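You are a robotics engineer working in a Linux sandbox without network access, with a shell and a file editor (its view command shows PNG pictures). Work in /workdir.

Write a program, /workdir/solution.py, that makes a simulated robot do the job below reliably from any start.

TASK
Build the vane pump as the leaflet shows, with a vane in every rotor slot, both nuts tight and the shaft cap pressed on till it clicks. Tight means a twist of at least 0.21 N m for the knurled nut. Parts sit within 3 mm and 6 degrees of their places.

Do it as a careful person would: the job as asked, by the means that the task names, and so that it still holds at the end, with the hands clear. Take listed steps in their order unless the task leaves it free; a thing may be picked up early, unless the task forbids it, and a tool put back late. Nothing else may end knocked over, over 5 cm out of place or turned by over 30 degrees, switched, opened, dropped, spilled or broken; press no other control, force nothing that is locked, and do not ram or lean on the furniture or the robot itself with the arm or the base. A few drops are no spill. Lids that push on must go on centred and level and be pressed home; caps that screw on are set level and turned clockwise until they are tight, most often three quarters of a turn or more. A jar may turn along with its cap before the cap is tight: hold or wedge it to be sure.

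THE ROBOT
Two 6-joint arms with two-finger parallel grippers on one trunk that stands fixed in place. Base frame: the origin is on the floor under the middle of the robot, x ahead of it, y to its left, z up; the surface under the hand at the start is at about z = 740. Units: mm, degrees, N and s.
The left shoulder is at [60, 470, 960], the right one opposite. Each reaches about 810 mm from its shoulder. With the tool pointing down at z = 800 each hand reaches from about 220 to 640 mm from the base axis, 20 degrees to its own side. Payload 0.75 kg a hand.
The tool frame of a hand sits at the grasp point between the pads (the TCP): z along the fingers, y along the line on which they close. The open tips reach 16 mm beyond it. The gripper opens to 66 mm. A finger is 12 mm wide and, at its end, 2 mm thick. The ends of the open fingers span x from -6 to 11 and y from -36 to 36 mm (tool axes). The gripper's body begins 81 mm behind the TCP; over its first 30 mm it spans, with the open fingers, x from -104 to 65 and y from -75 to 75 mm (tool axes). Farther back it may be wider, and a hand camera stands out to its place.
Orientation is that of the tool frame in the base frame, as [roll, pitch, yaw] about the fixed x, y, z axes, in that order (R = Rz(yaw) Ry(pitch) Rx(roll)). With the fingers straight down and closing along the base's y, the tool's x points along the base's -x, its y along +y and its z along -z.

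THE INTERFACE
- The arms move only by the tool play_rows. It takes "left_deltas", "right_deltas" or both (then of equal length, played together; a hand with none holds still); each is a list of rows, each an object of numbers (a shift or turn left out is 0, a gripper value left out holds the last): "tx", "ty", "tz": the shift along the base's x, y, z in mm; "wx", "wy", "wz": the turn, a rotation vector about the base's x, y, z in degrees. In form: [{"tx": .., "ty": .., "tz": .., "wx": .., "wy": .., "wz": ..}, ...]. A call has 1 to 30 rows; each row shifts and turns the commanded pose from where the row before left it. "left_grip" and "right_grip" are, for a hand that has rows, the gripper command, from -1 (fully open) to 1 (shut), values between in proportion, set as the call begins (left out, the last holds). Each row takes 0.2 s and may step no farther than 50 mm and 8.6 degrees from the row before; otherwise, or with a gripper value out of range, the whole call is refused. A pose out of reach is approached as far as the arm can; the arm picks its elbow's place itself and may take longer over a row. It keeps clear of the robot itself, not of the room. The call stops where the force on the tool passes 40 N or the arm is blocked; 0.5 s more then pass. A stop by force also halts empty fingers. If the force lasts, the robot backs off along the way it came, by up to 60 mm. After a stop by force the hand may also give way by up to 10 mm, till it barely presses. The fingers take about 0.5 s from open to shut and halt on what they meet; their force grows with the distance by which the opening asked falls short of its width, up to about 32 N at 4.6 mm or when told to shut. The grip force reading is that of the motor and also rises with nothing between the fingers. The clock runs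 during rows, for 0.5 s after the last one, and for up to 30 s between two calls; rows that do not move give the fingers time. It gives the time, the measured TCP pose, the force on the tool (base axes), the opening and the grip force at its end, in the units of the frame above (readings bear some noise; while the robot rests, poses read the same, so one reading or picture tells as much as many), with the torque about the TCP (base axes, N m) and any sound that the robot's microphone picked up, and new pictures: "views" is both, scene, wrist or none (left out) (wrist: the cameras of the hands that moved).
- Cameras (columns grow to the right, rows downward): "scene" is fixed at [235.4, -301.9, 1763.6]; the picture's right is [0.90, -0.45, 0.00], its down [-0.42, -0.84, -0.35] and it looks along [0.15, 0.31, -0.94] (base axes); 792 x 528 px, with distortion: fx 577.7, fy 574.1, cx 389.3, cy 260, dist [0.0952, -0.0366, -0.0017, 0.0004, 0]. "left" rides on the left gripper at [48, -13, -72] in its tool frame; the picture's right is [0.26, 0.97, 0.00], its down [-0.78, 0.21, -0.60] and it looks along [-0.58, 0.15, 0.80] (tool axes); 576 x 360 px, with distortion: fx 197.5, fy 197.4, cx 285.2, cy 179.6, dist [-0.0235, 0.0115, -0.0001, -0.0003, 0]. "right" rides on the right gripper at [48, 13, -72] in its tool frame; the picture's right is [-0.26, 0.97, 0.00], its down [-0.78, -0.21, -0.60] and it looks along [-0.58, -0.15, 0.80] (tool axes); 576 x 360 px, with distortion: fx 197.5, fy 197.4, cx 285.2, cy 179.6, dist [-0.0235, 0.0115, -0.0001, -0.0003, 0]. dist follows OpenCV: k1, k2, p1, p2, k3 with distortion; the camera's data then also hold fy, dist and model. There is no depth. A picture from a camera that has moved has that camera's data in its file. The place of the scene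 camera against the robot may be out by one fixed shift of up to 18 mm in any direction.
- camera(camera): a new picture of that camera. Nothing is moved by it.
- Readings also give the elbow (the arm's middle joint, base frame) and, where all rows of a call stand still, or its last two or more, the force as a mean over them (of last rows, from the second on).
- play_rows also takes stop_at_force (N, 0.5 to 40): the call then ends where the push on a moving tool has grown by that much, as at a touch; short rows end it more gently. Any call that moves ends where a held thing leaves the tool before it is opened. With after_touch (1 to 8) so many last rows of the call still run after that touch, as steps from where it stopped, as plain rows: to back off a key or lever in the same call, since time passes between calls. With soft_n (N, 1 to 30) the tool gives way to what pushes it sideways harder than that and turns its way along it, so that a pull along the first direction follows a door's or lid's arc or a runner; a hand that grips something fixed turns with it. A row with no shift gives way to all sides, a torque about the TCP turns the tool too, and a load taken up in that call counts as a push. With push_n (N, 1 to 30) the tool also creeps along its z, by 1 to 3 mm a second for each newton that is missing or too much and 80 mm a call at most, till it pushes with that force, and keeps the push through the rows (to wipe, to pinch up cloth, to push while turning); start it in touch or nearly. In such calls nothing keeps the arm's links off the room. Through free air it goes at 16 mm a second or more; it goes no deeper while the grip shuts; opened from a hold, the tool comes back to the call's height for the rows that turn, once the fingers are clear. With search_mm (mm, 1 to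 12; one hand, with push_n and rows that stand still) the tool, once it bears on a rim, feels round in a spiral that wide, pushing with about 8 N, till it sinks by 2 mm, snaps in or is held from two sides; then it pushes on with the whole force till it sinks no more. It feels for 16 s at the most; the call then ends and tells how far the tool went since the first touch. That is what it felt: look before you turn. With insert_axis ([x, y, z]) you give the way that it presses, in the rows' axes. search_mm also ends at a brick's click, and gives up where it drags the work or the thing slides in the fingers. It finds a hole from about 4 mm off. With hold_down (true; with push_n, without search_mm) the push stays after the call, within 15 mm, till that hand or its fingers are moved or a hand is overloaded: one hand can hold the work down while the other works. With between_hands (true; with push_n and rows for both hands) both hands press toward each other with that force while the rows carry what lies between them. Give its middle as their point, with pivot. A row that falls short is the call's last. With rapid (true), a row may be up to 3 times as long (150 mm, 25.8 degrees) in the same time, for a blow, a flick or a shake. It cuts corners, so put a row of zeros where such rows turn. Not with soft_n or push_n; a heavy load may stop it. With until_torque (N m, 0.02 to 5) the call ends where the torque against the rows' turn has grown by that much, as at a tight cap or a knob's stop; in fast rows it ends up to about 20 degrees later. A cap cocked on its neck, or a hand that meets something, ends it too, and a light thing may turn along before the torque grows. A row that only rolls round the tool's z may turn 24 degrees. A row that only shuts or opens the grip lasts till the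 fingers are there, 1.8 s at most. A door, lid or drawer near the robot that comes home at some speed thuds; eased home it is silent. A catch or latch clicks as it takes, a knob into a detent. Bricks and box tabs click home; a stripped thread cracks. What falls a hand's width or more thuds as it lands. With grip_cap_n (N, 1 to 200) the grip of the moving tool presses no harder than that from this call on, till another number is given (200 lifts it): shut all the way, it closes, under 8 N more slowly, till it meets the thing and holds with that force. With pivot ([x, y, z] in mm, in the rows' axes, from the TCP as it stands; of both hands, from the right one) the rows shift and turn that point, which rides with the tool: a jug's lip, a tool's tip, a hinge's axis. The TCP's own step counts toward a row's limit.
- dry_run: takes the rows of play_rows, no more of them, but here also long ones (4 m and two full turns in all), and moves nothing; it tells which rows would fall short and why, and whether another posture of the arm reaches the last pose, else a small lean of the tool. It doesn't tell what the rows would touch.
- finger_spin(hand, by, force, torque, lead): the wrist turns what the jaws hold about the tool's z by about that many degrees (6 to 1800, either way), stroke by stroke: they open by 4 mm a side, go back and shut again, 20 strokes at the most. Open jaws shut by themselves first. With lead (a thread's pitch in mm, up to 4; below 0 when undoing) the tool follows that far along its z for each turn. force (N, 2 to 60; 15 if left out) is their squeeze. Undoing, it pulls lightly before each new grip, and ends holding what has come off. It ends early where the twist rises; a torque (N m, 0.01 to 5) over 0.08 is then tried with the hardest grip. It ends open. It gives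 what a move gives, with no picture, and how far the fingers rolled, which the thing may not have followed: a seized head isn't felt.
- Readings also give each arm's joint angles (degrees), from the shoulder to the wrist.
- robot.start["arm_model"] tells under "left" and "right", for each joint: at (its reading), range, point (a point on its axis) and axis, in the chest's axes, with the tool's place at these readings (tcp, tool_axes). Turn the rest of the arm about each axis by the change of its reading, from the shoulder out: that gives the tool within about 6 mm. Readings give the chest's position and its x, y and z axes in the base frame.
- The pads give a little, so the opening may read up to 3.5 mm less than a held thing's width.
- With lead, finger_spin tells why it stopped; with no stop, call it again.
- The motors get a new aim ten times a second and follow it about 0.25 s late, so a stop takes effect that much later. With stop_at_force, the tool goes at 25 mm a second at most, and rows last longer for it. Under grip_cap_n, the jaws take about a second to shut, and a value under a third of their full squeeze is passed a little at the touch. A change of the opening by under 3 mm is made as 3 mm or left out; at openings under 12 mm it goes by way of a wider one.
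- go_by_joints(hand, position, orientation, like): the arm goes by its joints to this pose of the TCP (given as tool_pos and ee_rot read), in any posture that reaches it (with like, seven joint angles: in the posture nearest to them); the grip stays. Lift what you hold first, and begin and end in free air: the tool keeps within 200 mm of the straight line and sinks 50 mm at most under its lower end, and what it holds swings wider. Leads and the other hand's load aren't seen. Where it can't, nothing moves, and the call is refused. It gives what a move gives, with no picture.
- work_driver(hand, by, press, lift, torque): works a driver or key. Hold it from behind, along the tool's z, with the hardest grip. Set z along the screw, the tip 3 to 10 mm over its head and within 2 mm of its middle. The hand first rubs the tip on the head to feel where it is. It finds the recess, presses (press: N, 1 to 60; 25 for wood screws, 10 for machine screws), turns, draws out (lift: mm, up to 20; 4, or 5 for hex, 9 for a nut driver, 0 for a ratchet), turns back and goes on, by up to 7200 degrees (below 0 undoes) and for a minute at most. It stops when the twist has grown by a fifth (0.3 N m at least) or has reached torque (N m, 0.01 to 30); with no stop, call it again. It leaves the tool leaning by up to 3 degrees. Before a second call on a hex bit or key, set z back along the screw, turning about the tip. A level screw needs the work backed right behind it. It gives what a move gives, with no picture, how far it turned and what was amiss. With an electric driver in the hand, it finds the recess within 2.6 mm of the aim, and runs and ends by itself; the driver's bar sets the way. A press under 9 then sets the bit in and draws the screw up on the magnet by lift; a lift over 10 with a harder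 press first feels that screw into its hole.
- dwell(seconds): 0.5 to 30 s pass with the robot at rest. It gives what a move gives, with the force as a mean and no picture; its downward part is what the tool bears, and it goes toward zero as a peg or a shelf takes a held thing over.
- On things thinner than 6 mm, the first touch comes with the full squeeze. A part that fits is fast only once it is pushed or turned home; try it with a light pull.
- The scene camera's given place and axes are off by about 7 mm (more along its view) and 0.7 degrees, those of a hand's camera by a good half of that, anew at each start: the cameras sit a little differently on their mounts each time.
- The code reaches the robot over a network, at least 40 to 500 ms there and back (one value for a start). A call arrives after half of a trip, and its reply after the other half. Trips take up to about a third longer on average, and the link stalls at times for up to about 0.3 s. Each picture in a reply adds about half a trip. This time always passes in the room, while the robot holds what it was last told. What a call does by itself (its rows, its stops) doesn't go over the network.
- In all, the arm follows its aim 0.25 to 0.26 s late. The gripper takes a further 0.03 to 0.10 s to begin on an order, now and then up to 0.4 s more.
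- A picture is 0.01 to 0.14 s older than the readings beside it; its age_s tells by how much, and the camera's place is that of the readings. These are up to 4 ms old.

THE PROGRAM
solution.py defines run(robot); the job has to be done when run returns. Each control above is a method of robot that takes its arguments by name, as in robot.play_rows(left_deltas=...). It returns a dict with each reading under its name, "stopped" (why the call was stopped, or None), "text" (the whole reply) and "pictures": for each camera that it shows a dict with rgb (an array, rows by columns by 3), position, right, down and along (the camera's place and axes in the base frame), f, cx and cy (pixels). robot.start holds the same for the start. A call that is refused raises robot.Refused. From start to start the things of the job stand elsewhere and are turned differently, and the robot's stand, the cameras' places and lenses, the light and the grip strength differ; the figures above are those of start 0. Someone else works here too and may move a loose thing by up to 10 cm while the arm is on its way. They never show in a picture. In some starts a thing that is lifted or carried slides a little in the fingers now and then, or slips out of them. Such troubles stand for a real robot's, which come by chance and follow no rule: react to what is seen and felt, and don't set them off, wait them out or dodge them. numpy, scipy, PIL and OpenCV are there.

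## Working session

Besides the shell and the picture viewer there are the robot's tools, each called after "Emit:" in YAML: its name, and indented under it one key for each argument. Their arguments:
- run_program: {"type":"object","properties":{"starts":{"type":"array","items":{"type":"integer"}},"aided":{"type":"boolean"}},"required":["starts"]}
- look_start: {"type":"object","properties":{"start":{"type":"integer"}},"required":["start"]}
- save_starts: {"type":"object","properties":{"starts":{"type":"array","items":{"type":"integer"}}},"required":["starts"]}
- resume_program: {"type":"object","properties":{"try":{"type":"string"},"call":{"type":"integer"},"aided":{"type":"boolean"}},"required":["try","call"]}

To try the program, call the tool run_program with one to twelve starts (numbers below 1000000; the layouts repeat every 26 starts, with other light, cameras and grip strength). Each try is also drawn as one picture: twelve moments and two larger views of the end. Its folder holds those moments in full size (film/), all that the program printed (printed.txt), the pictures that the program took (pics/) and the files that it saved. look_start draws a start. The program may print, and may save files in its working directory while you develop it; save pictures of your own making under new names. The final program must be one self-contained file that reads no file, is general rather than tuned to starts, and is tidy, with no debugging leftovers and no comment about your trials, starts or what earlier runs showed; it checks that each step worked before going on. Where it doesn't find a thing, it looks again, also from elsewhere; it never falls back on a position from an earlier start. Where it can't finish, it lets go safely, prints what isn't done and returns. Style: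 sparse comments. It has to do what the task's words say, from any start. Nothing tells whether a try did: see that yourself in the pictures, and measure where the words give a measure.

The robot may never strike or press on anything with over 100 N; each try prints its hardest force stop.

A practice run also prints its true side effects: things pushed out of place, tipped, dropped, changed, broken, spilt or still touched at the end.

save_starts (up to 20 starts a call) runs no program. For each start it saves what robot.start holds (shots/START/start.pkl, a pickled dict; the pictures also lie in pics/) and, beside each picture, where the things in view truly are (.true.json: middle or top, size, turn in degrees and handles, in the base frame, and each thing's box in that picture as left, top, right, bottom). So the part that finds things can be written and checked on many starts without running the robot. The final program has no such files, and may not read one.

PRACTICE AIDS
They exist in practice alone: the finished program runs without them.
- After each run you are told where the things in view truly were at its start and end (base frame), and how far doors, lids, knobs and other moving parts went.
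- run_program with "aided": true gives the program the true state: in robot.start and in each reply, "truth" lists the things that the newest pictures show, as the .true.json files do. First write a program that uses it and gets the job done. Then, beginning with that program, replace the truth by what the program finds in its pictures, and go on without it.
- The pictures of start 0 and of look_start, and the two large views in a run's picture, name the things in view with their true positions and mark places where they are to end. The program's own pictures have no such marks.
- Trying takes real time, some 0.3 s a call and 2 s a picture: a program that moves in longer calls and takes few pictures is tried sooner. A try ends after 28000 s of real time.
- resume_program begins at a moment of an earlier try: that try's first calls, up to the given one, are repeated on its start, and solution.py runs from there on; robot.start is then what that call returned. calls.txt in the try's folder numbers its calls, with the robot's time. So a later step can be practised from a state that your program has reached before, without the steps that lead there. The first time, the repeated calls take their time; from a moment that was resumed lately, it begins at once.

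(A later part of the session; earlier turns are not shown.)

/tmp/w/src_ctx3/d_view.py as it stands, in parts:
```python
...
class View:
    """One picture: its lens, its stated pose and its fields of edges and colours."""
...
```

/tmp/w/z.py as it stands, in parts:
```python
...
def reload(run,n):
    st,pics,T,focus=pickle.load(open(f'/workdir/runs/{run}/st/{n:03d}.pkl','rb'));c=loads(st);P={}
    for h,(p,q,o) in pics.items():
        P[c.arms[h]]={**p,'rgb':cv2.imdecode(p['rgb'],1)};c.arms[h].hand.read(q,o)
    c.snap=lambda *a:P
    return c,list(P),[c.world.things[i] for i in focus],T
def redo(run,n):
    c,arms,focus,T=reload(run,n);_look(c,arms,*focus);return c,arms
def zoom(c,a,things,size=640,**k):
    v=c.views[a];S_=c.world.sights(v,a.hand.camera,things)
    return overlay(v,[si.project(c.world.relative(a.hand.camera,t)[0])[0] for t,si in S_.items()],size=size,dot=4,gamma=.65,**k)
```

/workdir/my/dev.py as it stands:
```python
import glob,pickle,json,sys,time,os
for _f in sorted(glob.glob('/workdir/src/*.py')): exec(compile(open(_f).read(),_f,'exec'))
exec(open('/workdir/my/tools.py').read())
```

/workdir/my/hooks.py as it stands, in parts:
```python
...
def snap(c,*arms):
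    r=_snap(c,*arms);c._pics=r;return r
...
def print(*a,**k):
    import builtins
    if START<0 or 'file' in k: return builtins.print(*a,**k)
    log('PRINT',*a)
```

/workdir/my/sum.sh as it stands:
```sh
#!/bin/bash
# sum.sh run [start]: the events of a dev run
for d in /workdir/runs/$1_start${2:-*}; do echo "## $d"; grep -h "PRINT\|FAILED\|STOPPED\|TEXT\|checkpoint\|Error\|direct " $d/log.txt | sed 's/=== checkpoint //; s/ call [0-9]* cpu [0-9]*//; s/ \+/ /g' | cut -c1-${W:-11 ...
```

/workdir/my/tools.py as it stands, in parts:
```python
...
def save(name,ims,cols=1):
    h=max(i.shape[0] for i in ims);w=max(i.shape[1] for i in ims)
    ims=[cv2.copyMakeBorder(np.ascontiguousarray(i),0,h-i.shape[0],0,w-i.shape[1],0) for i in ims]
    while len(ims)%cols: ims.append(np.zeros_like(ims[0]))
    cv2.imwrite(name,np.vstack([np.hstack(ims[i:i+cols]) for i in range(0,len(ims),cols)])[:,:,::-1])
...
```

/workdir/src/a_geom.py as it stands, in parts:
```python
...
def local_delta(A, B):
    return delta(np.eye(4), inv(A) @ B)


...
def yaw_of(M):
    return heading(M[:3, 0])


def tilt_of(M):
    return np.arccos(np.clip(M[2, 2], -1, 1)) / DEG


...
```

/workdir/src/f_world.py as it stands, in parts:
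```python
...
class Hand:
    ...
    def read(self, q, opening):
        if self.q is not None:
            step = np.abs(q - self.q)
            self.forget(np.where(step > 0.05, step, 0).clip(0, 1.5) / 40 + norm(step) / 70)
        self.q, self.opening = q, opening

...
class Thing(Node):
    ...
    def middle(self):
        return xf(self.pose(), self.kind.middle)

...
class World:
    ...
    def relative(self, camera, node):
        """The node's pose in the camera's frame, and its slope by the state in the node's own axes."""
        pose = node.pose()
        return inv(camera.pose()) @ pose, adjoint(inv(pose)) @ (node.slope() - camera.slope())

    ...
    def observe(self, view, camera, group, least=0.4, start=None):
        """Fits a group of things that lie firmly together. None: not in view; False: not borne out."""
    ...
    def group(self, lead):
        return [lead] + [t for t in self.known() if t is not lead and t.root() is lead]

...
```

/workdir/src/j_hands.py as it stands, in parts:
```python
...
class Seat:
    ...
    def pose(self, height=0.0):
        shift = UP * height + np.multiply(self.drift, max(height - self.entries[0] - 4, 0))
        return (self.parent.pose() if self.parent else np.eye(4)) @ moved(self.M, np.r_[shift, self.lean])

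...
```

```bash
cd /workdir; cat -n src/k_build.py
```

```text
     1	# ---------------------------------------------------------------- the pump, step by step
     2	
     3	SWEEP = np.arange(0, 360, 10)
     4	STROKES = range(-150, -20, 20)
     5	NUT_SEAT, CAP_SEAT, PITCH = 51.0, 62.0, 1.25
     6	
     7	
     8	class Builder(Fitter):
     9	    def __init__(self, robot):
    10	        super().__init__(robot)
    11	        self.slots = None
    12	        self.seats = {thing: Seat(self.base, flat(*at), entries, end) for thing, at, entries, end in (
    13	            (self.pins[0], (*DOWELS[0], -12), (12,), 6),
    14	            (self.pins[1], (*DOWELS[1], -12), (12,), 6),
    15	            (self.bronze, (0, 0, 0), (61, 44), 0),
    16	            (self.shaft, (0, 0, -22), (30, 17, 13), 4),
    17	            (self.rotor, (0, 0, 8), (64, 22), 0),
    18	            (self.ring, (0, 0, 8), (53, 36, 22), 0),
    19	            (self.steel, (0, 0, 30), (42, 31, 14), 0),
    20	            (self.cover, (0, 0, 38), (34, 23, 6), 0),
    21	            (self.nuts[0], (*STUDS[0], STUD_TOP - 2), (2,), -1),
    22	            (self.nuts[1], (*STUDS[1], STUD_TOP - 2), (2,), -1),
    23	            (self.cap, (0, 0, CAP_SEAT), (10,), 4))}
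    24	
    25	    def clear_away(self, thing):
    26	        """Moves a loose part that would be out of reach behind the built-up pump."""
    27	        stack = Body([(Shape().block(48, 29, 15, 0, 70), self.base.pose())])
    28	        if thing.known and min(self.pick_costs(arm, thing, thing.pose(), hold, stack).min() + hold.price
    29	                               for arm in self.arms.values() for hold in thing.kind.holds) > 3:
    30	            self.lay_handy(thing, self.seats[thing], self.places(thing, self.seats[thing]), True)
    31	
    32	    def fit_part(self, thing):
    33	        self.fit(thing, self.seats[thing])
    34	
    35	    def fit_pin(self, pin):
    36	        """A pin that no hand can take to the far hole changes hands in the near one."""
    37	        if pin is self.pins[0] and pin.parent is not self.base and self.plan(pin, self.seats[pin]).cost > EASY:
    38	            self.fit(pin, self.seats[self.pins[1]])
    39	        self.fit_part(pin)
    40	
    41	    def stroke(self, thing, axis, grips, angles, arms=None):
    42	        """The easiest turn of a thing by the first of angles that suits: cost, arm, first grip, angle.
    43	
    44	        grips are tool poses on the axis, by azimuth and tilt."""
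    45	        width, best = thing.kind.holds[0].width, (np.inf, None, None, 0)
    46	        for arm in arms or self.arms.values():
    47	            cost = pose_costs(arm.name, axis @ grips, 35 * UP, self.room(thing), width + 14, width) + grips[..., 2, 0].clip(0)
    48	            roll = inverse(arm.name, axis @ grips)[..., [3, 5]]
    49	            for k, angle in enumerate(angles):
    50	                steps = [int(np.sign(angle)) * n for n in range(int(abs(angle) / 10 + 0.9) + 1)]
    51	                total = np.max([np.roll(cost, -n, 0) for n in steps], 0) + 0.15 * k
    52	                jumps = np.nan_to_num(np.abs(np.diff([np.roll(roll, -n, 0) for n in steps], axis=0))).max((0, -1), initial=0)
    53	                total += np.where(jumps < 45, (jumps / 45) ** 2, np.inf)
    54	                i = np.unravel_index(total.argmin(), total.shape)
    55	                best = min(best, (total[i], arm, grips[i], angle), key=lambda b: b[0])
    56	        return best
    57	
    58	    def wind(self, arm, axis, start, angle, free=False, step=8.0, **options):
    59	        """Takes the tool from the pose start round a vertical axis."""
    60	        n = int(abs(angle) / step) + 1
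    61	        path = inverse(arm.name, np.array([axis @ flat(yaw=angle * k / n) @ inv(axis) @ start for k in range(1, n + 1)]))
    62	        if np.isnan(path).any():
    63	            raise Trouble(f'the {arm.name} hand cannot make the turn')
    64	        return arm.follow(path, free, **options)
    65	
    66	    def take_hold(self, thing, axis, grip, angle, arm, width):
    67	        """Brings the open fingers round a thing that is to be turned, and returns the hands that watch."""
    68	        self.travel(arm, raised(axis.pose() @ grip, 26))
    69	        eyes = self.watch(arm, xf(axis.pose() @ grip, PINCH), [axis.pose() @ flat(yaw=angle * k) @ grip for k in (0.5, 0, 1)])
    70	        self.look([arm], self.base)
    71	        arm.line(axis.pose() @ grip, 7, wait=2, **arm.fingers(width + 14))
    72	        self.look([arm], self.base)
    73	        arm.trim(axis.pose() @ grip, across=1.3, height=2)
    74	        return eyes
    75	
    76	    def rotor_yaw(self):
    77	        return wrap(yaw_of(self.rotor.M), 60)
    78	
    79	    def turn_rotor(self, yaw):
    80	        """Turns the rotor, by the top of its shaft, to a yaw within the play that both have."""
    81	        axis, width, way = Seat(self.base, flat()), SHAFT.holds[0].width, np.sign(yaw - self.rotor_yaw())
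    82	        _, arm, grip, angle = self.stroke(self.shaft, axis.pose(), pinches(SWEEP, 60), [20 * way])
    83	        if not arm:
    84	            raise Trouble('no hand can turn the shaft')
    85	        eyes = self.take_hold(self.shaft, axis, grip, angle, arm, width)
    86	        arm.grip(0, 4)
    87	        for _ in range(5 * arm.spans(width)):
    88	            self.wind(arm, axis.pose(), arm.pose(), np.clip(yaw - self.rotor_yaw() + 2 * way, -7, 7))
    89	            self.rotor.doubt((0.1, 0.1, 0, 0, 0, 4))
    90	            self.look(eyes, self.base)
    91	            log('   rotor %.1f' % self.rotor_yaw(), '%.2f' % self.rotor.score, true_of('slotted rotor', self.rotor.middle()))
    92	            if (yaw - self.rotor_yaw()) * way < 1.5:
    93	                self.wind(arm, axis.pose(), arm.pose(), -2.5 * way)
    94	                break
    95	        self.release(arm, width + 12)
    96	        arm.line(raised(arm.pose(), 30), 8)
    97	
    98	    def slot(self, k, yaw=0.0):
    99	        """The seat of a vane, which may enter leaning so that the fingers miss the shaft and the studs."""
   100	        R = rz(60 * k + yaw)
   101	        roomy = abs(wrap(yaw_of(self.rotor.M) + 60 * k, 180)) < 30
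   102	        ways = [(abs(side) / 15 + out / 35 + abs(spin) / 15 + 0.3 * (end > 13), R @ (side, out, spin), end)
   103	                for side, out, spin in grid((0, 6, -6), (0, 7, 14, 21)[:3 + roomy], (0, 4, -4))
   104	                for end in (13, 17.5) if end > 13 or not side and out < 8 * roomy + 1]
   105	        return Seat(self.rotor, frame(R @ (16.6 if roomy else 16.1, 0, 0), R), (22,), 13, R @ (0.25, 0, 0), ways=ways)
   106	
   107	    def share_slots(self):
   108	        """Gives each vane the slot that it is most easily taken to."""
   109	        costs = np.zeros((6, 6))
   110	        for k in range(6):
   111	            places = self.places(self.vanes[0], self.slot(k))
   112	            costs[:, k] = [min(self.plan(vane, self.slot(k), places).cost, 4) for vane in self.vanes]
   113	        log(costs.round(1))
   114	        self.slots = dict(zip(self.vanes, linear_sum_assignment(costs)[1]))
   115	
   116	    def handiest_yaw(self, vane):
   117	        """The rotor's yaw at which the vane's slot is easiest to get at; None if the present one will do."""
   118	        @functools.cache
   119	        def cost(yaw):
   120	            seat = self.slot(self.slots[vane], 0 if yaw is None else yaw - self.rotor_yaw())
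   121	            return min(c.min() + hold.price for (_, hold), c in self.places(vane, seat).items()) + 0.6 * (yaw is not None)
   122	
   123	        return min((None, 0, 7, -7), key=cost) if cost(None) > 2 else None
   124	
   125	    def fit_vane(self, vane):
   126	        if not self.slots:
   127	            self.share_slots()
   128	        yaw = self.handiest_yaw(vane)
   129	        if yaw is not None:
   130	            self.turn_rotor(yaw)
   131	        self.fit(vane, self.slot(self.slots[vane]))
   132	
   133	    def square_rotor(self, rotor):
   134	        for _ in range(2):
   135	            rotor.doubt((0.1, 0.1, 0, 0, 0, 2))
   136	            self.look_at(rotor.middle(), 120, self.base)
   137	            log('   rotor %.1f' % self.rotor_yaw(), true_of('slotted rotor', self.rotor.middle()))
   138	            if abs(self.rotor_yaw()) < 3.5:
   139	                return
   140	            self.turn_rotor(0)
   141	
   142	    def start_nut(self, nut):
   143	        """Sets a nut on the tip of its stud and gives it the first turn."""
   144	        arm, seat = self.fetch(nut, self.seats[nut])
   145	        _, _, grip, angle = self.stroke(nut, seat.pose(), np.array([[flat(yaw=a) @ inv(nut.M)] for a in SWEEP]), STROKES, [arm])
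   146	        if angle:
   147	            seat = seat.turned(grip @ nut.M)
   148	        eyes = self.line_up(arm, seat, [seat.pose() @ flat(yaw=angle * k) @ inv(nut.M) for k in (0.5, 1)])
   149	        self.lower(seat, eyes)
   150	        self.wind(arm, seat.pose(), self.above(arm, seat, 0), angle, push=2)
   151	        self.let_go(seat, eyes)
   152	
   153	    def tighten(self, nut):
   154	        """Runs a nut down its stud, stroke by stroke, until it is tight."""
   155	        axis, hold = Seat(self.base, flat(*nut.M[:2, 3])), NUT.holds[0]
   156	        grips = pinches(SWEEP, hold.height + 0.5)
   157	        _, arm, grip, angle = self.stroke(nut, axis.pose(NUT_SEAT), grips, STROKES)
   158	        if not arm:
   159	            raise Trouble('no hand can turn the nut')
   160	        log('stroke', arm.name, angle)
   161	        eyes = self.take_hold(nut, axis, raised(grip, nut.M[2, 3]), angle, arm, hold.width)
   162	        efforts, slipped = [0.5] * 3, 0
   163	        for k in range(int(5000 / -angle)):
   164	            start = axis.pose(nut.M[2, 3]) @ grip
   165	            reply = self.wind(arm, axis.pose(), start, angle, push=2.0 * (k * -angle < 300), wait=3, **arm.fingers(0))
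   166	            if not arm.spans(hold.width):
   167	                raise Trouble('the fingers have lost the nut')
   168	            # A tight nut lets the fingers slip: the wrist then bears more twist and trails its aim.
   169	            short = delta(axis.pose() @ flat(yaw=angle) @ grip, arm.pose())[5]
   170	            efforts.append(short / 1.6 + reply[arm.name + '_moment'][2] / 0.2)
   171	            nut.M[2, 3] = max(nut.M[2, 3] + PITCH * angle / 360, NUT_SEAT)
   172	            if efforts[-1] > np.percentile(efforts, 35) + 0.8 and nut.M[2, 3] < NUT_SEAT + 2:
   173	                slipped -= angle
   174	            log('   NUT', k, 'z %.1f' % nut.M[2, 3], 'o %.1f' % arm.hand.opening, 'short %.1f' % short, 'effort %.1f' % efforts[-1], slipped, S(reply[arm.name + '_moment'], 2), S(reply[arm.name + '_force'], 0), true_of('knurled nut', nut.middle()))
   175	            if slipped > 700:
   176	                break
   177	            self.wind(arm, axis.pose(), axis.pose(nut.M[2, 3]) @ flat(yaw=angle) @ grip, -angle, True, wait=3,
   178	                      **arm.fingers(hold.width + 14))
   179	            if k % 4 == 1:
   180	                nut.doubt((0.1, 0.1, 0.9, 0.2, 0.2, 0))
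   181	                self.look(eyes, self.base)
   182	                log('      seen %.1f' % nut.M[2, 3], '%.2f' % nut.score, true_of('knurled nut', nut.middle()))
   183	        self.release(arm, hold.width + 14)
   184	        arm.line(raised(arm.pose(), 40), 8)
   185	        nut.doubt((0.1, 0.1, 0.9, 0.2, 0.2, 0))
   186	        self.look(eyes, self.base)
   187	        if slipped <= 700 or nut.score < 0.35 or nut.M[2, 3] > NUT_SEAT + 2:
   188	            raise Trouble('the nut is not tight')
   189	
   190	    def fit_nut(self, nut):
   191	        if nut.parent is not self.base:
   192	            self.start_nut(nut)
   193	        self.tighten(nut)
   194	
   195	    def fit_cap(self, cap):
   196	        """Sets the cap on the shaft and presses it down till it clicks."""
   197	        arm, seat = self.fetch(cap, self.seats[cap])
   198	        eyes = self.line_up(arm, seat)
   199	        self.clicked = False
   200	        self.lower(seat, eyes)
   201	        for push in (5, 9, 13, 17, 22, 27):
   202	            if self.clicked:
   203	                break
   204	            arm.line(self.above(arm, seat, 0), 2, free=False, push=push)
   205	            self.see_load(eyes, self.base, jolt=3)
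   206	            log('   CAP', push, S(seat.offset(cap)))
   207	        self.let_go(seat, eyes)
   208	        if not self.clicked:
   209	            raise Trouble('the cap has not clicked')
   210	
   211	    def steps(self):
   212	        """The leaflet's steps: what each is called, what does it, and its part."""
   213	        return ([(f'fitting dowel pin {k + 1}', self.fit_pin, pin) for k, pin in enumerate(self.pins)]
   214	                + [(f'fitting the {t.kind.name}', self.fit_part, t) for t in (self.bronze, self.shaft, self.rotor, self.ring)]
   215	                + [(f'fitting vane {k + 1}', self.fit_vane, vane) for k, vane in enumerate(self.vanes)]
   216	                + [('squaring the rotor', self.square_rotor, self.rotor)]
   217	                + [(f'fitting the {t.kind.name}', self.fit_part, t) for t in (self.steel, self.cover)]
   218	                + [(f'tightening nut {k + 1}', self.fit_nut, nut) for k, nut in enumerate(self.nuts)]
   219	                + [('pressing the cap on', self.fit_cap, self.cap)])
   220	
   221	    def do(self, name, step, thing):
   222	        for attempt in range(6):
   223	            try:
   224	                if attempt:
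   225	                    self.recover(thing)
   226	                return step(thing)
   227	            except Lost:
   228	                raise
   229	            except (Trouble, self.robot.Refused) as trouble:
   230	                print(f'{name}: {trouble}')
   231	        raise Trouble(f'{name}: given up')
   232	
   233	    def prepare(self):
   234	        self.survey()
   235	        for thing in (*self.nuts, self.cap, self.cover):
   236	            self.do(f'moving the {thing.kind.name}', self.clear_away, thing)
   237	
   238	    def withdraw(self):
   239	        for arm in self.arms.values():
   240	            try:
   241	                self.free_hand(arm)
   242	                self.go_home(arm)
   243	            except (Trouble, self.robot.Refused) as trouble:
   244	                print(trouble)
   245	
   246	
   247	def run(robot):
   248	    builder = Builder(robot)
   249	    steps = builder.steps()
   250	    try:
   251	        builder.prepare()
   252	        while steps:
   253	            builder.do(*steps[0])
   254	            steps.pop(0)
   255	    except (Trouble, robot.Refused) as trouble:
   256	        print(trouble)
   257	    builder.withdraw()
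   258	    print('Not done: ' + ', '.join(name for name, _, _ in steps) if steps else 'The pump is built.')
```

```bash
cd /workdir; tail -30 runs/024_start30/log.txt; my/sum.sh 024 26; cat /tmp/w/z.py; cat /tmp/w/ed.py; cat my/crop.py; cat my/tools.py
```

```text
  51.8 look 4 r[0 0 0] 
  56.8  mv l 19  [318 306 898] miss [-0.5 -0.5 -5.4] 1.0 Fz 3
  57.5 look 5 l[0 0 0] 
  60.1  mv l 8  [333 475 879] miss [0.1 -0.5 -0.2] 0.2 Fz -1
  60.9 look 6 l[0 0 0] 
  64.5  mv r 13  [574 -447 881] miss [-0.1 -1.6 3.9] 0.6 Fz -1
  65.3 look 7 r[0 0 0] 
  67.0  mv r 4  [561 -271 915] miss [-2.4 2.8 -5.8] 0.9 Fz -3
  67.8 look 8 r[0 0 0] 
  69.6  mv r 4  [550 -86 898] miss [-1.6 2.3 2.3] 0.5 Fz 1
  70.4 look 9 r[0 0 0] 
  73.0  mv l 8  [492 279 898] miss [-1.7 1.9 1.7] 0.1 Fz 1
  73.8 look 10 l[-2 -0.7 0] 
  76.0  mv l 6  [532 463 879] miss [2.2 1.4 0.7] 0.3 Fz -0
  76.8 look 11 l[0.7 0.1 -1.8] 
  76.8 Traceback (most recent call last):
  File "solution.py", line 2254, in run
    c.prepare();mark(c,'survey');todo(c,PLAN.get(START));c.withdraw()
    ~~~~~~~~~^^
  File "solution.py", line 2120, in prepare
    self.survey()
    ~~~~~~~~~~~^^
  File "solution.py", line 1532, in survey
    self.locate(thing)
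    ~~~~~~~~~~~^^^^^^^
  File "solution.py", line 1515, in locate
    raise Lost(f'the {thing.kind.name} is nowhere to be seen')
<run_path>.Lost: the pump body is nowhere to be seen

  76.8 === checkpoint end call 40 cpu 4
## /workdir/runs/024_start26
 43 survey; 100 s00; 172 s01; 269 s02; 344 s03; 426 s04; 542 s05; 542 direct 1 detour 0.1; 672 s06; 672 direct 1 detour 1.7; 678 PRINT fitting vane 2: the vane is not where it was; 718 direct 1 detour 1.8; 726 PRINT fitting vane 2: the vane is not where it was; 755 direct 1 detour 1.7; 771 PRINT fitting vane 2: the fingers missed the vane; 800 direct 1 detour 1.8; 807 PRINT fitting vane 2: the vane is not where it was; 836 direct 1 detour 1.8; 844 PRINT fitting vane 2: the vane is not where it was; 873 direct 1 detour 1.8; 880 PRINT fitting vane 2: the vane is not where it was; 880 FAILED fitting vane 2 Traceback (most recent call last):; 892 s07; 892 direct 5 detour 1.4;1038 s08;1038 direct 4 detour 1.4;1160 s09;1225 s10;1324 s11;1346 s12;1436 s13;1525 s14;1878 s15;2193 s16;2255 TEXT heard: snap;2262 s17;2275 end;
exec(open('/workdir/my/dev.py').read())
exec(open('/workdir/my/hooks.py').read())
def reload(run,n):
    st,pics,T,focus=pickle.load(open(f'/workdir/runs/{run}/st/{n:03d}.pkl','rb'));c=loads(st);P={}
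    for h,(p,q,o) in pics.items():
        P[c.arms[h]]={**p,'rgb':cv2.imdecode(p['rgb'],1)};c.arms[h].hand.read(q,o)
    c.snap=lambda *a:P
    return c,list(P),[c.world.things[i] for i in focus],T
def redo(run,n):
    c,arms,focus,T=reload(run,n);_look(c,arms,*focus);return c,arms
def zoom(c,a,things,size=640,**k):
    v=c.views[a];S_=c.world.sights(v,a.hand.camera,things)
    return overlay(v,[si.project(c.world.relative(a.hand.camera,t)[0])[0] for t,si in S_.items()],size=size,dot=4,gamma=.65,**k)
import os;os.chdir('/workdir')
def sub(p,a,b,n=1):
    p='src/'+[f for f in os.listdir('src') if f.startswith(p+'_')][0] if len(p)==1 else p
    s=open(p).read();assert s.count(a)>=1,(p,a);open(p,'w').write(s.replace(a,b,n))
def between(p,a,b,new):
    p='src/'+[f for f in os.listdir('src') if f.startswith(p+'_')][0] if len(p)==1 else p
    s=open(p).read();i=s.index(a);j=s.index(b,i) if b else len(s);open(p,'w').write(s[:i]+new+s[j:])
# crop.py run out cols names... : zoomed crops of overlays around the overlay dots' centre
import sys,cv2,numpy as np
d,cols=sys.argv[1],int(sys.argv[2]);ims=[]
for n in sys.argv[3:]:
    im=cv2.imread(f'/workdir/runs/{d}/ov/{n}.jpg');ims.append(cv2.resize(im,None,fx=.6,fy=.6,interpolation=cv2.INTER_AREA))
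while len(ims)%cols: ims.append(ims[0]*0)
cv2.imwrite('/workdir/my/a.png',np.vstack([np.hstack(ims[i:i+cols]) for i in range(0,len(ims),cols)]))
import glob,pickle,json,sys,time,os
np.set_printoptions(precision=2,suppress=True,linewidth=200)
def save(name,ims,cols=1):
    h=max(i.shape[0] for i in ims);w=max(i.shape[1] for i in ims)
    ims=[cv2.copyMakeBorder(np.ascontiguousarray(i),0,h-i.shape[0],0,w-i.shape[1],0) for i in ims]
    while len(ims)%cols: ims.append(np.zeros_like(ims[0]))
    cv2.imwrite(name,np.vstack([np.hstack(ims[i:i+cols]) for i in range(0,len(ims),cols)])[:,:,::-1])
def overlay(v,sets,size=480,centre=None,half=None,flip=True,text='',gamma=.8,dot=4):
    allp=np.vstack([s for s in sets if len(s)]+[np.zeros((0,2))])
    if centre is None: centre=(allp.max(0)+allp.min(0))/2 if len(allp) else v.size/2
    if half is None: half=max((allp.max(0)-allp.min(0)).max()/2+10,25) if len(allp) else 280
    sc=size/2/half*(-1 if flip else 1)
    A=np.array([[sc,0,size/2-sc*centre[0]],[0,sc,size/2-sc*centre[1]]])
    im=cv2.warpAffine((255*(v.rgb/255.)**gamma).astype(np.uint8),A,(size,size),flags=cv2.INTER_CUBIC)
    for s,col in zip(sets,[(255,0,255),(255,255,0),(0,255,255),(255,0,0),(255,128,0)]*9):
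        for u in s: cv2.circle(im,tuple(((A@[u[0],u[1],1])*4).round().clip(-9999,19999).astype(int).tolist()),dot,col,-1,cv2.LINE_AA,2)
    for k,t in enumerate(text.split('\n')):
        cv2.putText(im,t,(3,14+15*k),0,.45,(0,0,0),3);cv2.putText(im,t,(3,14+15*k),0,.45,(255,255,255),1)
    return im
def rect(v,M,z,ext=(-60,60,-40,40),sc=8,gamma=.8):
    x,y=np.meshgrid(np.arange(ext[0],ext[1],1/sc),np.arange(ext[3],ext[2],-1/sc))
    uv=v.pixels(xf(M,np.stack([x,y,x*0+z],-1))).astype(np.float32)
    im=cv2.remap((255*(v.rgb/255.)**gamma).astype(np.uint8),uv[...,0],uv[...,1],cv2.INTER_CUBIC)
    for X in range(int(np.ceil(ext[0]/10)*10),ext[1],10):
        for Y in range(int(np.ceil(ext[2]/10)*10),ext[3],10):
            cv2.circle(im,(int((X-ext[0])*sc),int((ext[3]-Y)*sc)),3 if X==Y==0 else 1,(255,0,0),-1)
    return im
def loadpic(path):
    p=json.load(open(path+'.json'));p['rgb']=cv2.imread(path+'.png')[:,:,::-1].copy();return p
def total(VM,shape,sp=.7):
    t=0;w=0
    for v,M,*scr in VM:
        s=Sight.of(v,shape,M,*scr,most=900)
        if len(s.P)>5: t+=s.score(M,sp)*s.size;w+=s.size
    return t/w
def bundle(VM,make,p,steps,iters=3,cov=np.eye(6)*100):
    for it in range(iters):
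        for k,st in steps.items():
            st=st/(1+it*.7);c=p[k];xs=np.arange(-3,4)*st
            sc=[total(VM,make(**{**p,k:c+x})) for x in xs]
            p[k]=round(float(c+xs[int(np.argmax(sc))]),2)
        if cov is not None:
            sh=make(**p);VM[:]=[(v,Sight.of(v,sh,M,*scr,most=900).settle(M,M,cov,(2,1.5,1.2,1,1)),*scr) for v,M,*scr in VM]
        print(round(total(VM,make(**p)),3),p,flush=True)
    return p
def truth(s):
    out={}
    for f in glob.glob(f'/workdir/shots/{s%26}/pics/*.true.json'):
        d=json.load(open(f));d=d if isinstance(d,list) else d.get('things',d)
        for t in d: out[(t['name'],tuple(t['centre']))]=t
    return list(out.values())
```

```bash
cd /workdir; head -20 runs/024_start30/log.txt; ls runs/024_start30/pics | head -20; cat runs/024_start30/printed.txt | head; awk '$1>=672 && $1<=775' runs/024_start26/log.txt | cut -c1-170
```

```text
  10.8  mv l 17  [300 400 1000] miss [-1 0 0.8] 0.4 Fz 1
  12.2  grip l 66.0 -> 65.9 [-0.1 0 -0.1]
  14.9  grip l 22 -> 21.5 [-0.1 0 -0.1]
  17.4  grip l 66.0 -> 65.9 [-0.1 0 -0.1]
  21.5  mv r 17  [300 -400 1000] miss [-1.2 1.2 0.7] 0.3 Fz 2
  22.9  grip r 66.0 -> 65.9 [-0.2 0 -0.2]
  25.7  grip r 22 -> 22.6 [-0.1 0 -0.1]
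  27.9  grip r 66.0 -> 65.9 [-0.1 0 0]
  30.9  mv l 11  [517 284 932] miss [-1.6 -0.1 -4] 0.5 Fz -1
  31.7 look 1 l[-5.8 3 -0.7] board:0.84/378
  36.8  mv l 19  [230 640 1020] miss [1.1 -0.2 1.4] 0.4 Fz 2
  41.0  mv r 17  [230 -640 1020] miss [0.9 -0.9 -4.2] 1.1 Fz -1
  44.2  mv r 11  [318 -483 915] miss [-0.7 -0.6 1.8] 0.4 Fz -1
  45.0 look 2 r[0 0 0] 
  47.7  mv r 9  [318 -306 898] miss [-0.3 -1.9 -0.6] 0.2 Fz 3
  48.5 look 3 r[0 0 0] 
  51.0  mv r 8  [340 -86 898] miss [0.8 0.1 1.7] 0.1 Fz 0
  51.8 look 4 r[0 0 0] 
  56.8  mv l 19  [318 306 898] miss [-0.5 -0.5 -5.4] 1.0 Fz 3
  57.5 look 5 l[0 0 0] 
000_left.json
000_left.png
000_right.json
000_right.png
000_scene.json
000_scene.png
004_scene.json
004_scene.png
008_left.json
008_left.png
010_left.json
010_left.png
016_right.json
016_right.png
018_right.json
018_right.png
022_left.json
022_left.png
026_scene.json
026_scene.png
 672.3 look 140 l[0.2 0.6 0.1] r[-0.1 -0.1 -0.1] body:0.67/300 vane:0.51/13
 672.3    seated [-0.1 0.1 -0.2 -0.2 -0.1 -0.1] 0.51 TRUE [467 8 821] yaw 149 tilt 0
 672.3    flush left [1 1 1 1 1 1 1 1 1 1 1] [1 1 1 0 0 0 0 0 0 0 0]
 672.3 === checkpoint s06 call 339 cpu 68
 672.3 direct 1.7 detour 1.7
 677.9  mv r 8  [538 -253 843] miss [1 -1.1 1.3] 0.6 Fz -5
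 678.9 look 141 r[-1.3 1.6 -2.4] tray:0.90/106 vane:0.32/17
 678.9 PRINT fitting vane 2: the vane is not where it was
 681.7  grip l 17.1 -> 17.1 [0.3 0 0.2]
 683.3  mv l 3 c [464 6 903] miss [-1.1 0.8 -0.1] 0.5 Fz -4
 685.7  grip r 30.4 -> 30.4 [1.5 0.3 0.3]
 687.1  mv r 2  [539 -297 894] miss [0.6 -0.8 1.9] 0.6 Fz -2
 688.1 look 142 r[-0.4 -0.1 -2.1] tray:0.88/100
 689.3  mv r 1  [536 -309 900] miss [0.6 -0.6 0.2] 0.4 Fz -3
 690.3 look 143 r[-0.1 0.3 -0.7] 
 692.1  mv r 1  [531 -328 923] miss [-0.9 0.8 0.8] 0.5 Fz -3
 693.0 look 144 r[-0.1 0.1 -1] 
 700.0  mv l 27  [230 640 1020] miss [-2.8 1.1 2.9] 0.2 Fz 1
 704.6  mv r 15  [230 -640 1020] miss [0.7 0.8 -0.4] 0.3 Fz 1
 710.8  mv r 18  [561 -271 915] miss [-3 0.7 -2.4] 0.1 Fz 0
 711.7 look 145 r[-1 0.4 -2.5] 
 713.5  mv r 1  [553 -254 887] miss [-0.2 2.4 -2.4] 0.6 Fz 3
 714.5 look 146 r[0.3 0.5 -0.5] vane:0.54/19
 717.8  mv r 1  [553 -253 887] miss [2.9 1.6 1.8] 0.7 Fz -5
 718.8 look 147 r[0.1 0.1 -0.6] vane:0.55/19
 718.8 direct 1.6 detour 1.8
 721.9  mv r 6  [531 -250 851] miss [2.1 0.2 -1.5] 0.4 Fz -3
 722.9 look 148 r[-0.8 1.1 1.7] vane:0.50/26
 725.3  mv r 5  [543 -232 812] miss [0.7 -0.5 -1.3] 0.1 Fz 2
 726.3 look 149 r[0.2 -0.6 0.6] vane:0.00/0
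 726.3 PRINT fitting vane 2: the vane is not where it was
 729.0  grip r 38.4 -> 38.5 [0.5 -1 -0.5]
 730.8  mv r 4  [516 -278 869] miss [3.4 1.3 2.9] 0.4 Fz -4
 731.8 look 150 r[0.2 0.8 -1] 
 733.9  mv r 4  [485 -310 923] miss [1.2 -0.8 -0.5] 0.7 Fz -2
 734.9 look 151 r[-0.3 -0.8 1.1] 
 736.7  mv l 1  [230 640 1020] miss [-1.7 1.7 -4.7] 1.5 Fz 3
 741.1  mv r 17  [230 -640 1020] miss [0.2 -1 1.2] 0.4 Fz 1
 747.2  mv r 18  [561 -271 915] miss [-1.7 4.8 3.5] 0.3 Fz -1
 748.2 look 152 r[0 0.7 -4.4] 
 749.9  mv r 1  [555 -253 887] miss [-0.4 0.9 1.1] 0.3 Fz 4
 750.9 look 153 r[0.1 0.1 0.5] vane:0.52/19
 753.9  mv r 1  [554 -253 887] miss [-0.4 0.8 -0.7] 0.1 Fz 4
 755.0 look 154 r[-0.1 -0.1 0] vane:0.52/19
 755.0 direct 1.6 detour 1.7
 758.0  mv r 6  [532 -250 851] miss [0.1 0.6 -2.7] 0.5 Fz -2
 759.0 look 155 r[-0.5 0.9 1.5] vane:0.44/25
 761.5  mv r 5  [544 -232 812] miss [-1.6 -0.5 -2.9] 0.6 Fz 2
 762.5 look 156 r[-0.4 0.4 1] vane:0.43/35
 763.9  mv r 1  [544 -232 811] miss [1.6 0.2 -0.6] 0.6 Fz 2
 764.9  mv r 1  [544 -232 810] miss [0.6 -0.2 -0.3] 0.2 Fz 1
 766.3  mv r 2  [544 -232 801] miss [-0.2 -1 -1.7] 0.5 Fz 2
 767.3 look 157 r[-0.4 0.3 0.4] vane:0.00/0
 769.4  grip r 0 -> 0.0 [-0.7 0.5 -0.8]
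 771.0  grip r 29.6 -> 30.1 [-0.1 -0.2 -0.4]
 771.0 PRINT fitting vane 2: the fingers missed the vane
 773.5  grip r 38.1 -> 38.1 [0.4 0 0.2]
```

```bash
cd /workdir; rm -f my/a.png; python my/crop.py 024_start26 2 141r 148r 149r 156r
```

```text
(no output)
```

View /workdir/my/a.png

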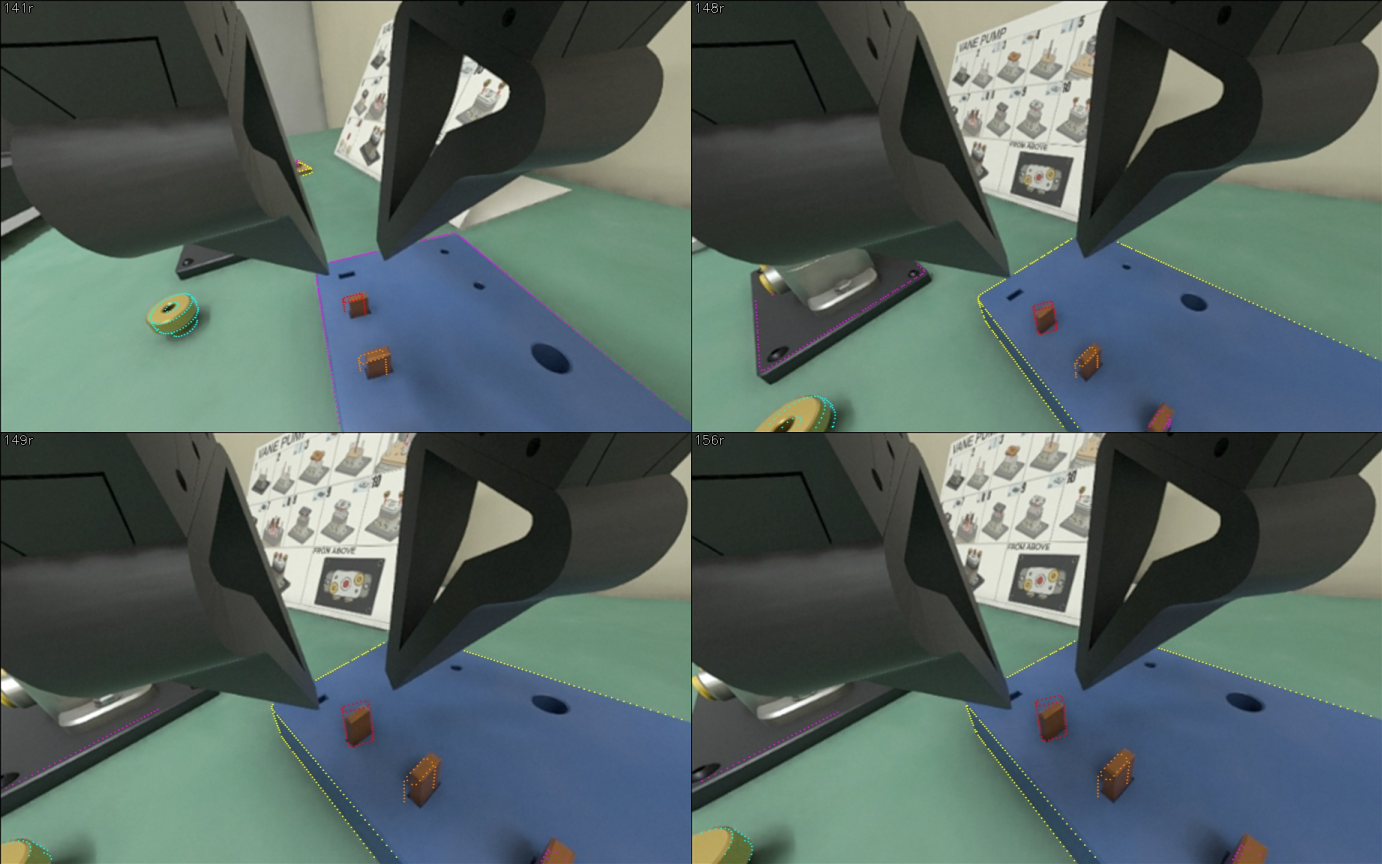

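View /workdir/runs/024_start30/pics/004_scene.png

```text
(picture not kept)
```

```bash
cd /workdir; cat > /tmp/w/t1.py <<'E'
exec(open('/tmp/w/z.py').read())
run='024_start26'
c,arms,focus,T=reload(run,141)
for t in T:
    if t['name'] in('pump vane','parts tray','tray') or 'tray' in t['name']: print(t)
print('tray',c.tray.pose()[:3,3],yaw_of(c.tray.pose()),tilt_of(c.tray.pose()))
for v in c.vanes: print(v.middle(),v.M[:3,3],yaw_of(v.M),tilt_of(v.M))
print(np.sqrt(np.diag(c.world.P[c.tray.index,c.tray.index])))
c,arms=redo(run,141)
print('tray',c.tray.pose()[:3,3],yaw_of(c.tray.pose()),tilt_of(c.tray.pose()))
for v in c.vanes: print(v.middle(),v.M[:3,3],yaw_of(v.M),tilt_of(v.M))
a=arms[0]
save('my/a.png',[zoom(c,a,[c.tray]+c.vanes,size=900),zoom(c,a,c.vanes,size=900)],2)
E
rm -f my/a.png; cat my/dev.py; python /tmp/w/t1.py
```

```text
import glob,pickle,json,sys,time,os
for _f in sorted(glob.glob('/workdir/src/*.py')): exec(compile(open(_f).read(),_f,'exec'))
exec(open('/workdir/my/tools.py').read())
{'name': 'pump vane', 'centre': [467.0, 8.0, 821.0], 'size': [12.0, 4.0, 22.0], 'yaw': 149.0, 'tilt': 0, 'foot_top_z': [810.0, 832.0]}
{'name': 'pump vane', 'centre': [553.0, -227.0, 770.0], 'size': [12.0, 4.0, 22.0], 'yaw': -11.0, 'tilt': 0, 'foot_top_z': [759.0, 781.0]}
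{'name': 'pump vane', 'centre': [546.0, -262.0, 770.0], 'size': [12.0, 4.0, 22.0], 'yaw': -11.0, 'tilt': 0, 'foot_top_z': [759.0, 781.0]}
{'name': 'pump vane', 'centre': [539.0, -298.0, 770.0], 'size': [12.0, 4.0, 22.0], 'yaw': -11.0, 'tilt': 0, 'foot_top_z': [759.0, 781.0]}
{'name': 'pump vane', 'centre': [532.0, -333.0, 770.0], 'size': [12.0, 4.0, 22.0], 'yaw': -11.0, 'tilt': 0, 'foot_top_z': [759.0, 781.0]}
{'name': 'pump vane', 'centre': [525.0, -368.0, 770.0], 'size': [12.0, 4.0, 22.0], 'yaw': -11.0, 'tilt': 0, 'foot_top_z': [759.0, 781.0]}
tray [ 574.88 -290.75  739.92] -101.23307792006163 0.3903676068941129
[464.22   6.22 820.68] [-8.05 13.94  0.  ] 119.99999999999999 0.0
[ 543.07 -229.38  769.6 ] [-53.98 -42.95  19.  ] 89.9685804494295 0.014543339966144122
[ 536.09 -264.72  769.62] [-17.96 -42.93  19.  ] 90.0479127092639 0.08749325107800442
[ 529.13 -300.01  769.64] [ 18.02 -42.89  19.  ] 90.0245933517497 0.1226617769052282
[ 522.09 -335.37  769.66] [ 54.06 -42.91  19.01] 90.09133118614129 0.12653228582151163
[ 514.87 -370.5   769.66] [ 89.91 -43.12  18.99] 89.87426491891372 0.08872873398610544
[2.84 2.72 0.29 0.12 0.11 1.19]
tray [ 575.28 -290.91  739.95] -101.81669666554826 0.3881173909296956
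[464.15   6.21 820.65] [-8.05 13.94  0.  ] 119.99999999999999 0.0
[ 544.08 -229.21  769.6 ] [-53.98 -42.97  18.99] 89.95305083735573 0.012608773546156781
[ 536.77 -264.42  769.65] [-18.   -42.93  19.01] 90.0729571845036 0.1003219183392305
[ 529.44 -299.69  769.68] [ 18.01 -42.89  19.  ] 90.0252700976192 0.12389980834581373
[ 522.04 -334.97  769.72] [ 54.06 -42.91  19.01] 90.09164965132769 0.12640263520528086
[ 514.47 -370.03  769.73] [ 89.91 -43.12  18.99] 89.87489306114706 0.08776946332266065
```

View /workdir/my/a.png

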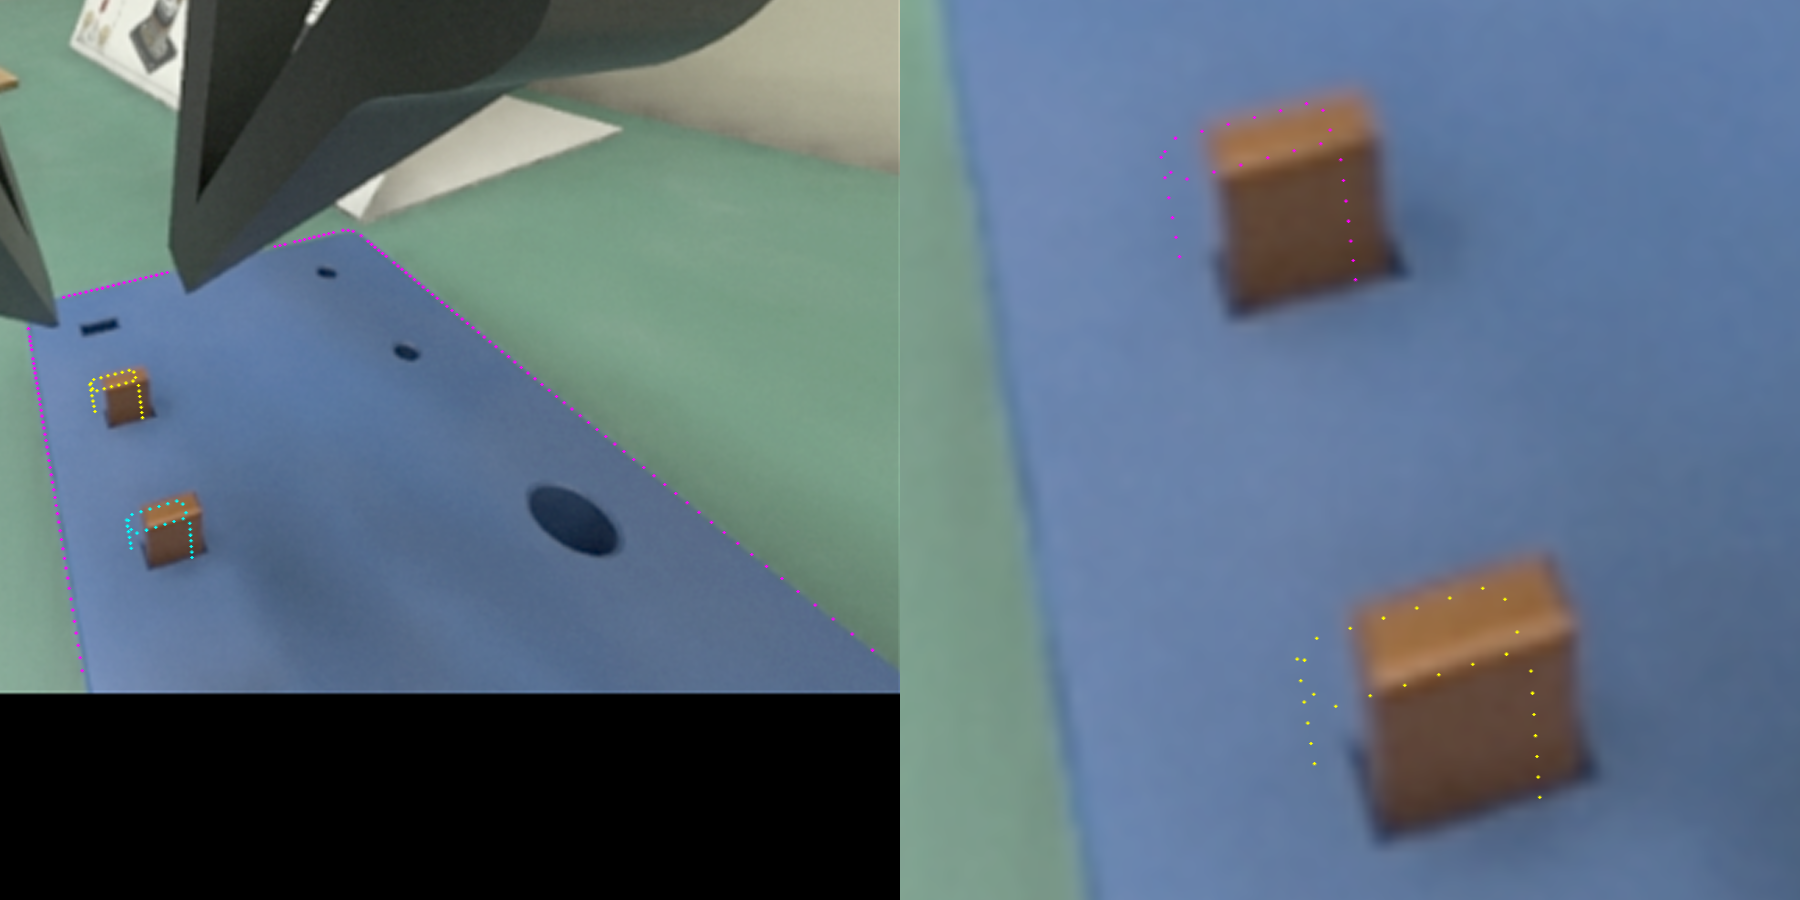

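```bash
cd /workdir; cat > /tmp/w/t1.py <<'E'
exec(open('/tmp/w/z.py').read())
run='024_start26'
c,arms,focus,T=reload(run,141)
print([ (t['name'],t['centre'],t['size'],t['yaw']) for t in T if 'vane' not in t['name']])
a=arms[0];c.views[a]=View(c.snap()[a]);w=c.world
ims=[zoom(c,a,[c.tray]+c.vanes,size=900,centre=(230,110),half=130)]
M,A=w.relative(a.hand.camera,c.tray);print(np.sqrt(np.diag(A@w.P@A.T)))
print(w.observe(c.views[a],a.hand.camera,w.group(c.tray),.42),c.tray.score,[v.score for v in c.vanes])
print(local_delta(M,w.relative(a.hand.camera,c.tray)[0]))
ims+=[zoom(c,a,[c.tray]+c.vanes,size=900,centre=(230,110),half=130)]
save('my/a.png',ims,2)
E
rm -f my/a.png; python /tmp/w/t1.py
```

```text
[('bronze wear plate', [480.0, 0.0, 806.0], [96.0, 58.0, 8.0], -90.0), ('cam ring', [480.0, 0.0, 821.0], [96.0, 58.0, 22.0], -90.0), ('steel port plate', [576.0, 212.0, 762.0], [96.0, 58.0, 8.0], -84.0), ('pump cover', [380.0, 310.0, 755.0], [96.0, 58.0, 19.0], 52.0), ('dowel pin', [493.0, 35.0, 818.0], [6.0, 6.0, 56.0], -57.0), ('dowel pin', [467.0, -35.0, 818.0], [6.0, 6.0, 56.0], -57.0), ('pump shaft', [480.0, 0.0, 827.0], [14.0, 14.0, 94.0], -90.0), ('slotted rotor', [480.0, 0.0, 821.0], [43.0, 43.0, 22.0], 29.0), ('knurled nut', [455.0, -332.0, 751.0], [28.0, 28.0, 22.0], -14.0), ('knurled nut', [432.0, -153.0, 751.0], [28.0, 28.0, 22.0], -11.0)]
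[4.34 5.19 3.81 0.85 0.6  1.42]
True 0.8982923709951269 [np.float64(0.5068205117021354), np.float64(0.32475025660788764), np.float64(0.24351038405424302), 0.0, 0.0, 0.0]
[ 1.94  2.89  2.95  0.46 -0.4  -0.43]
```

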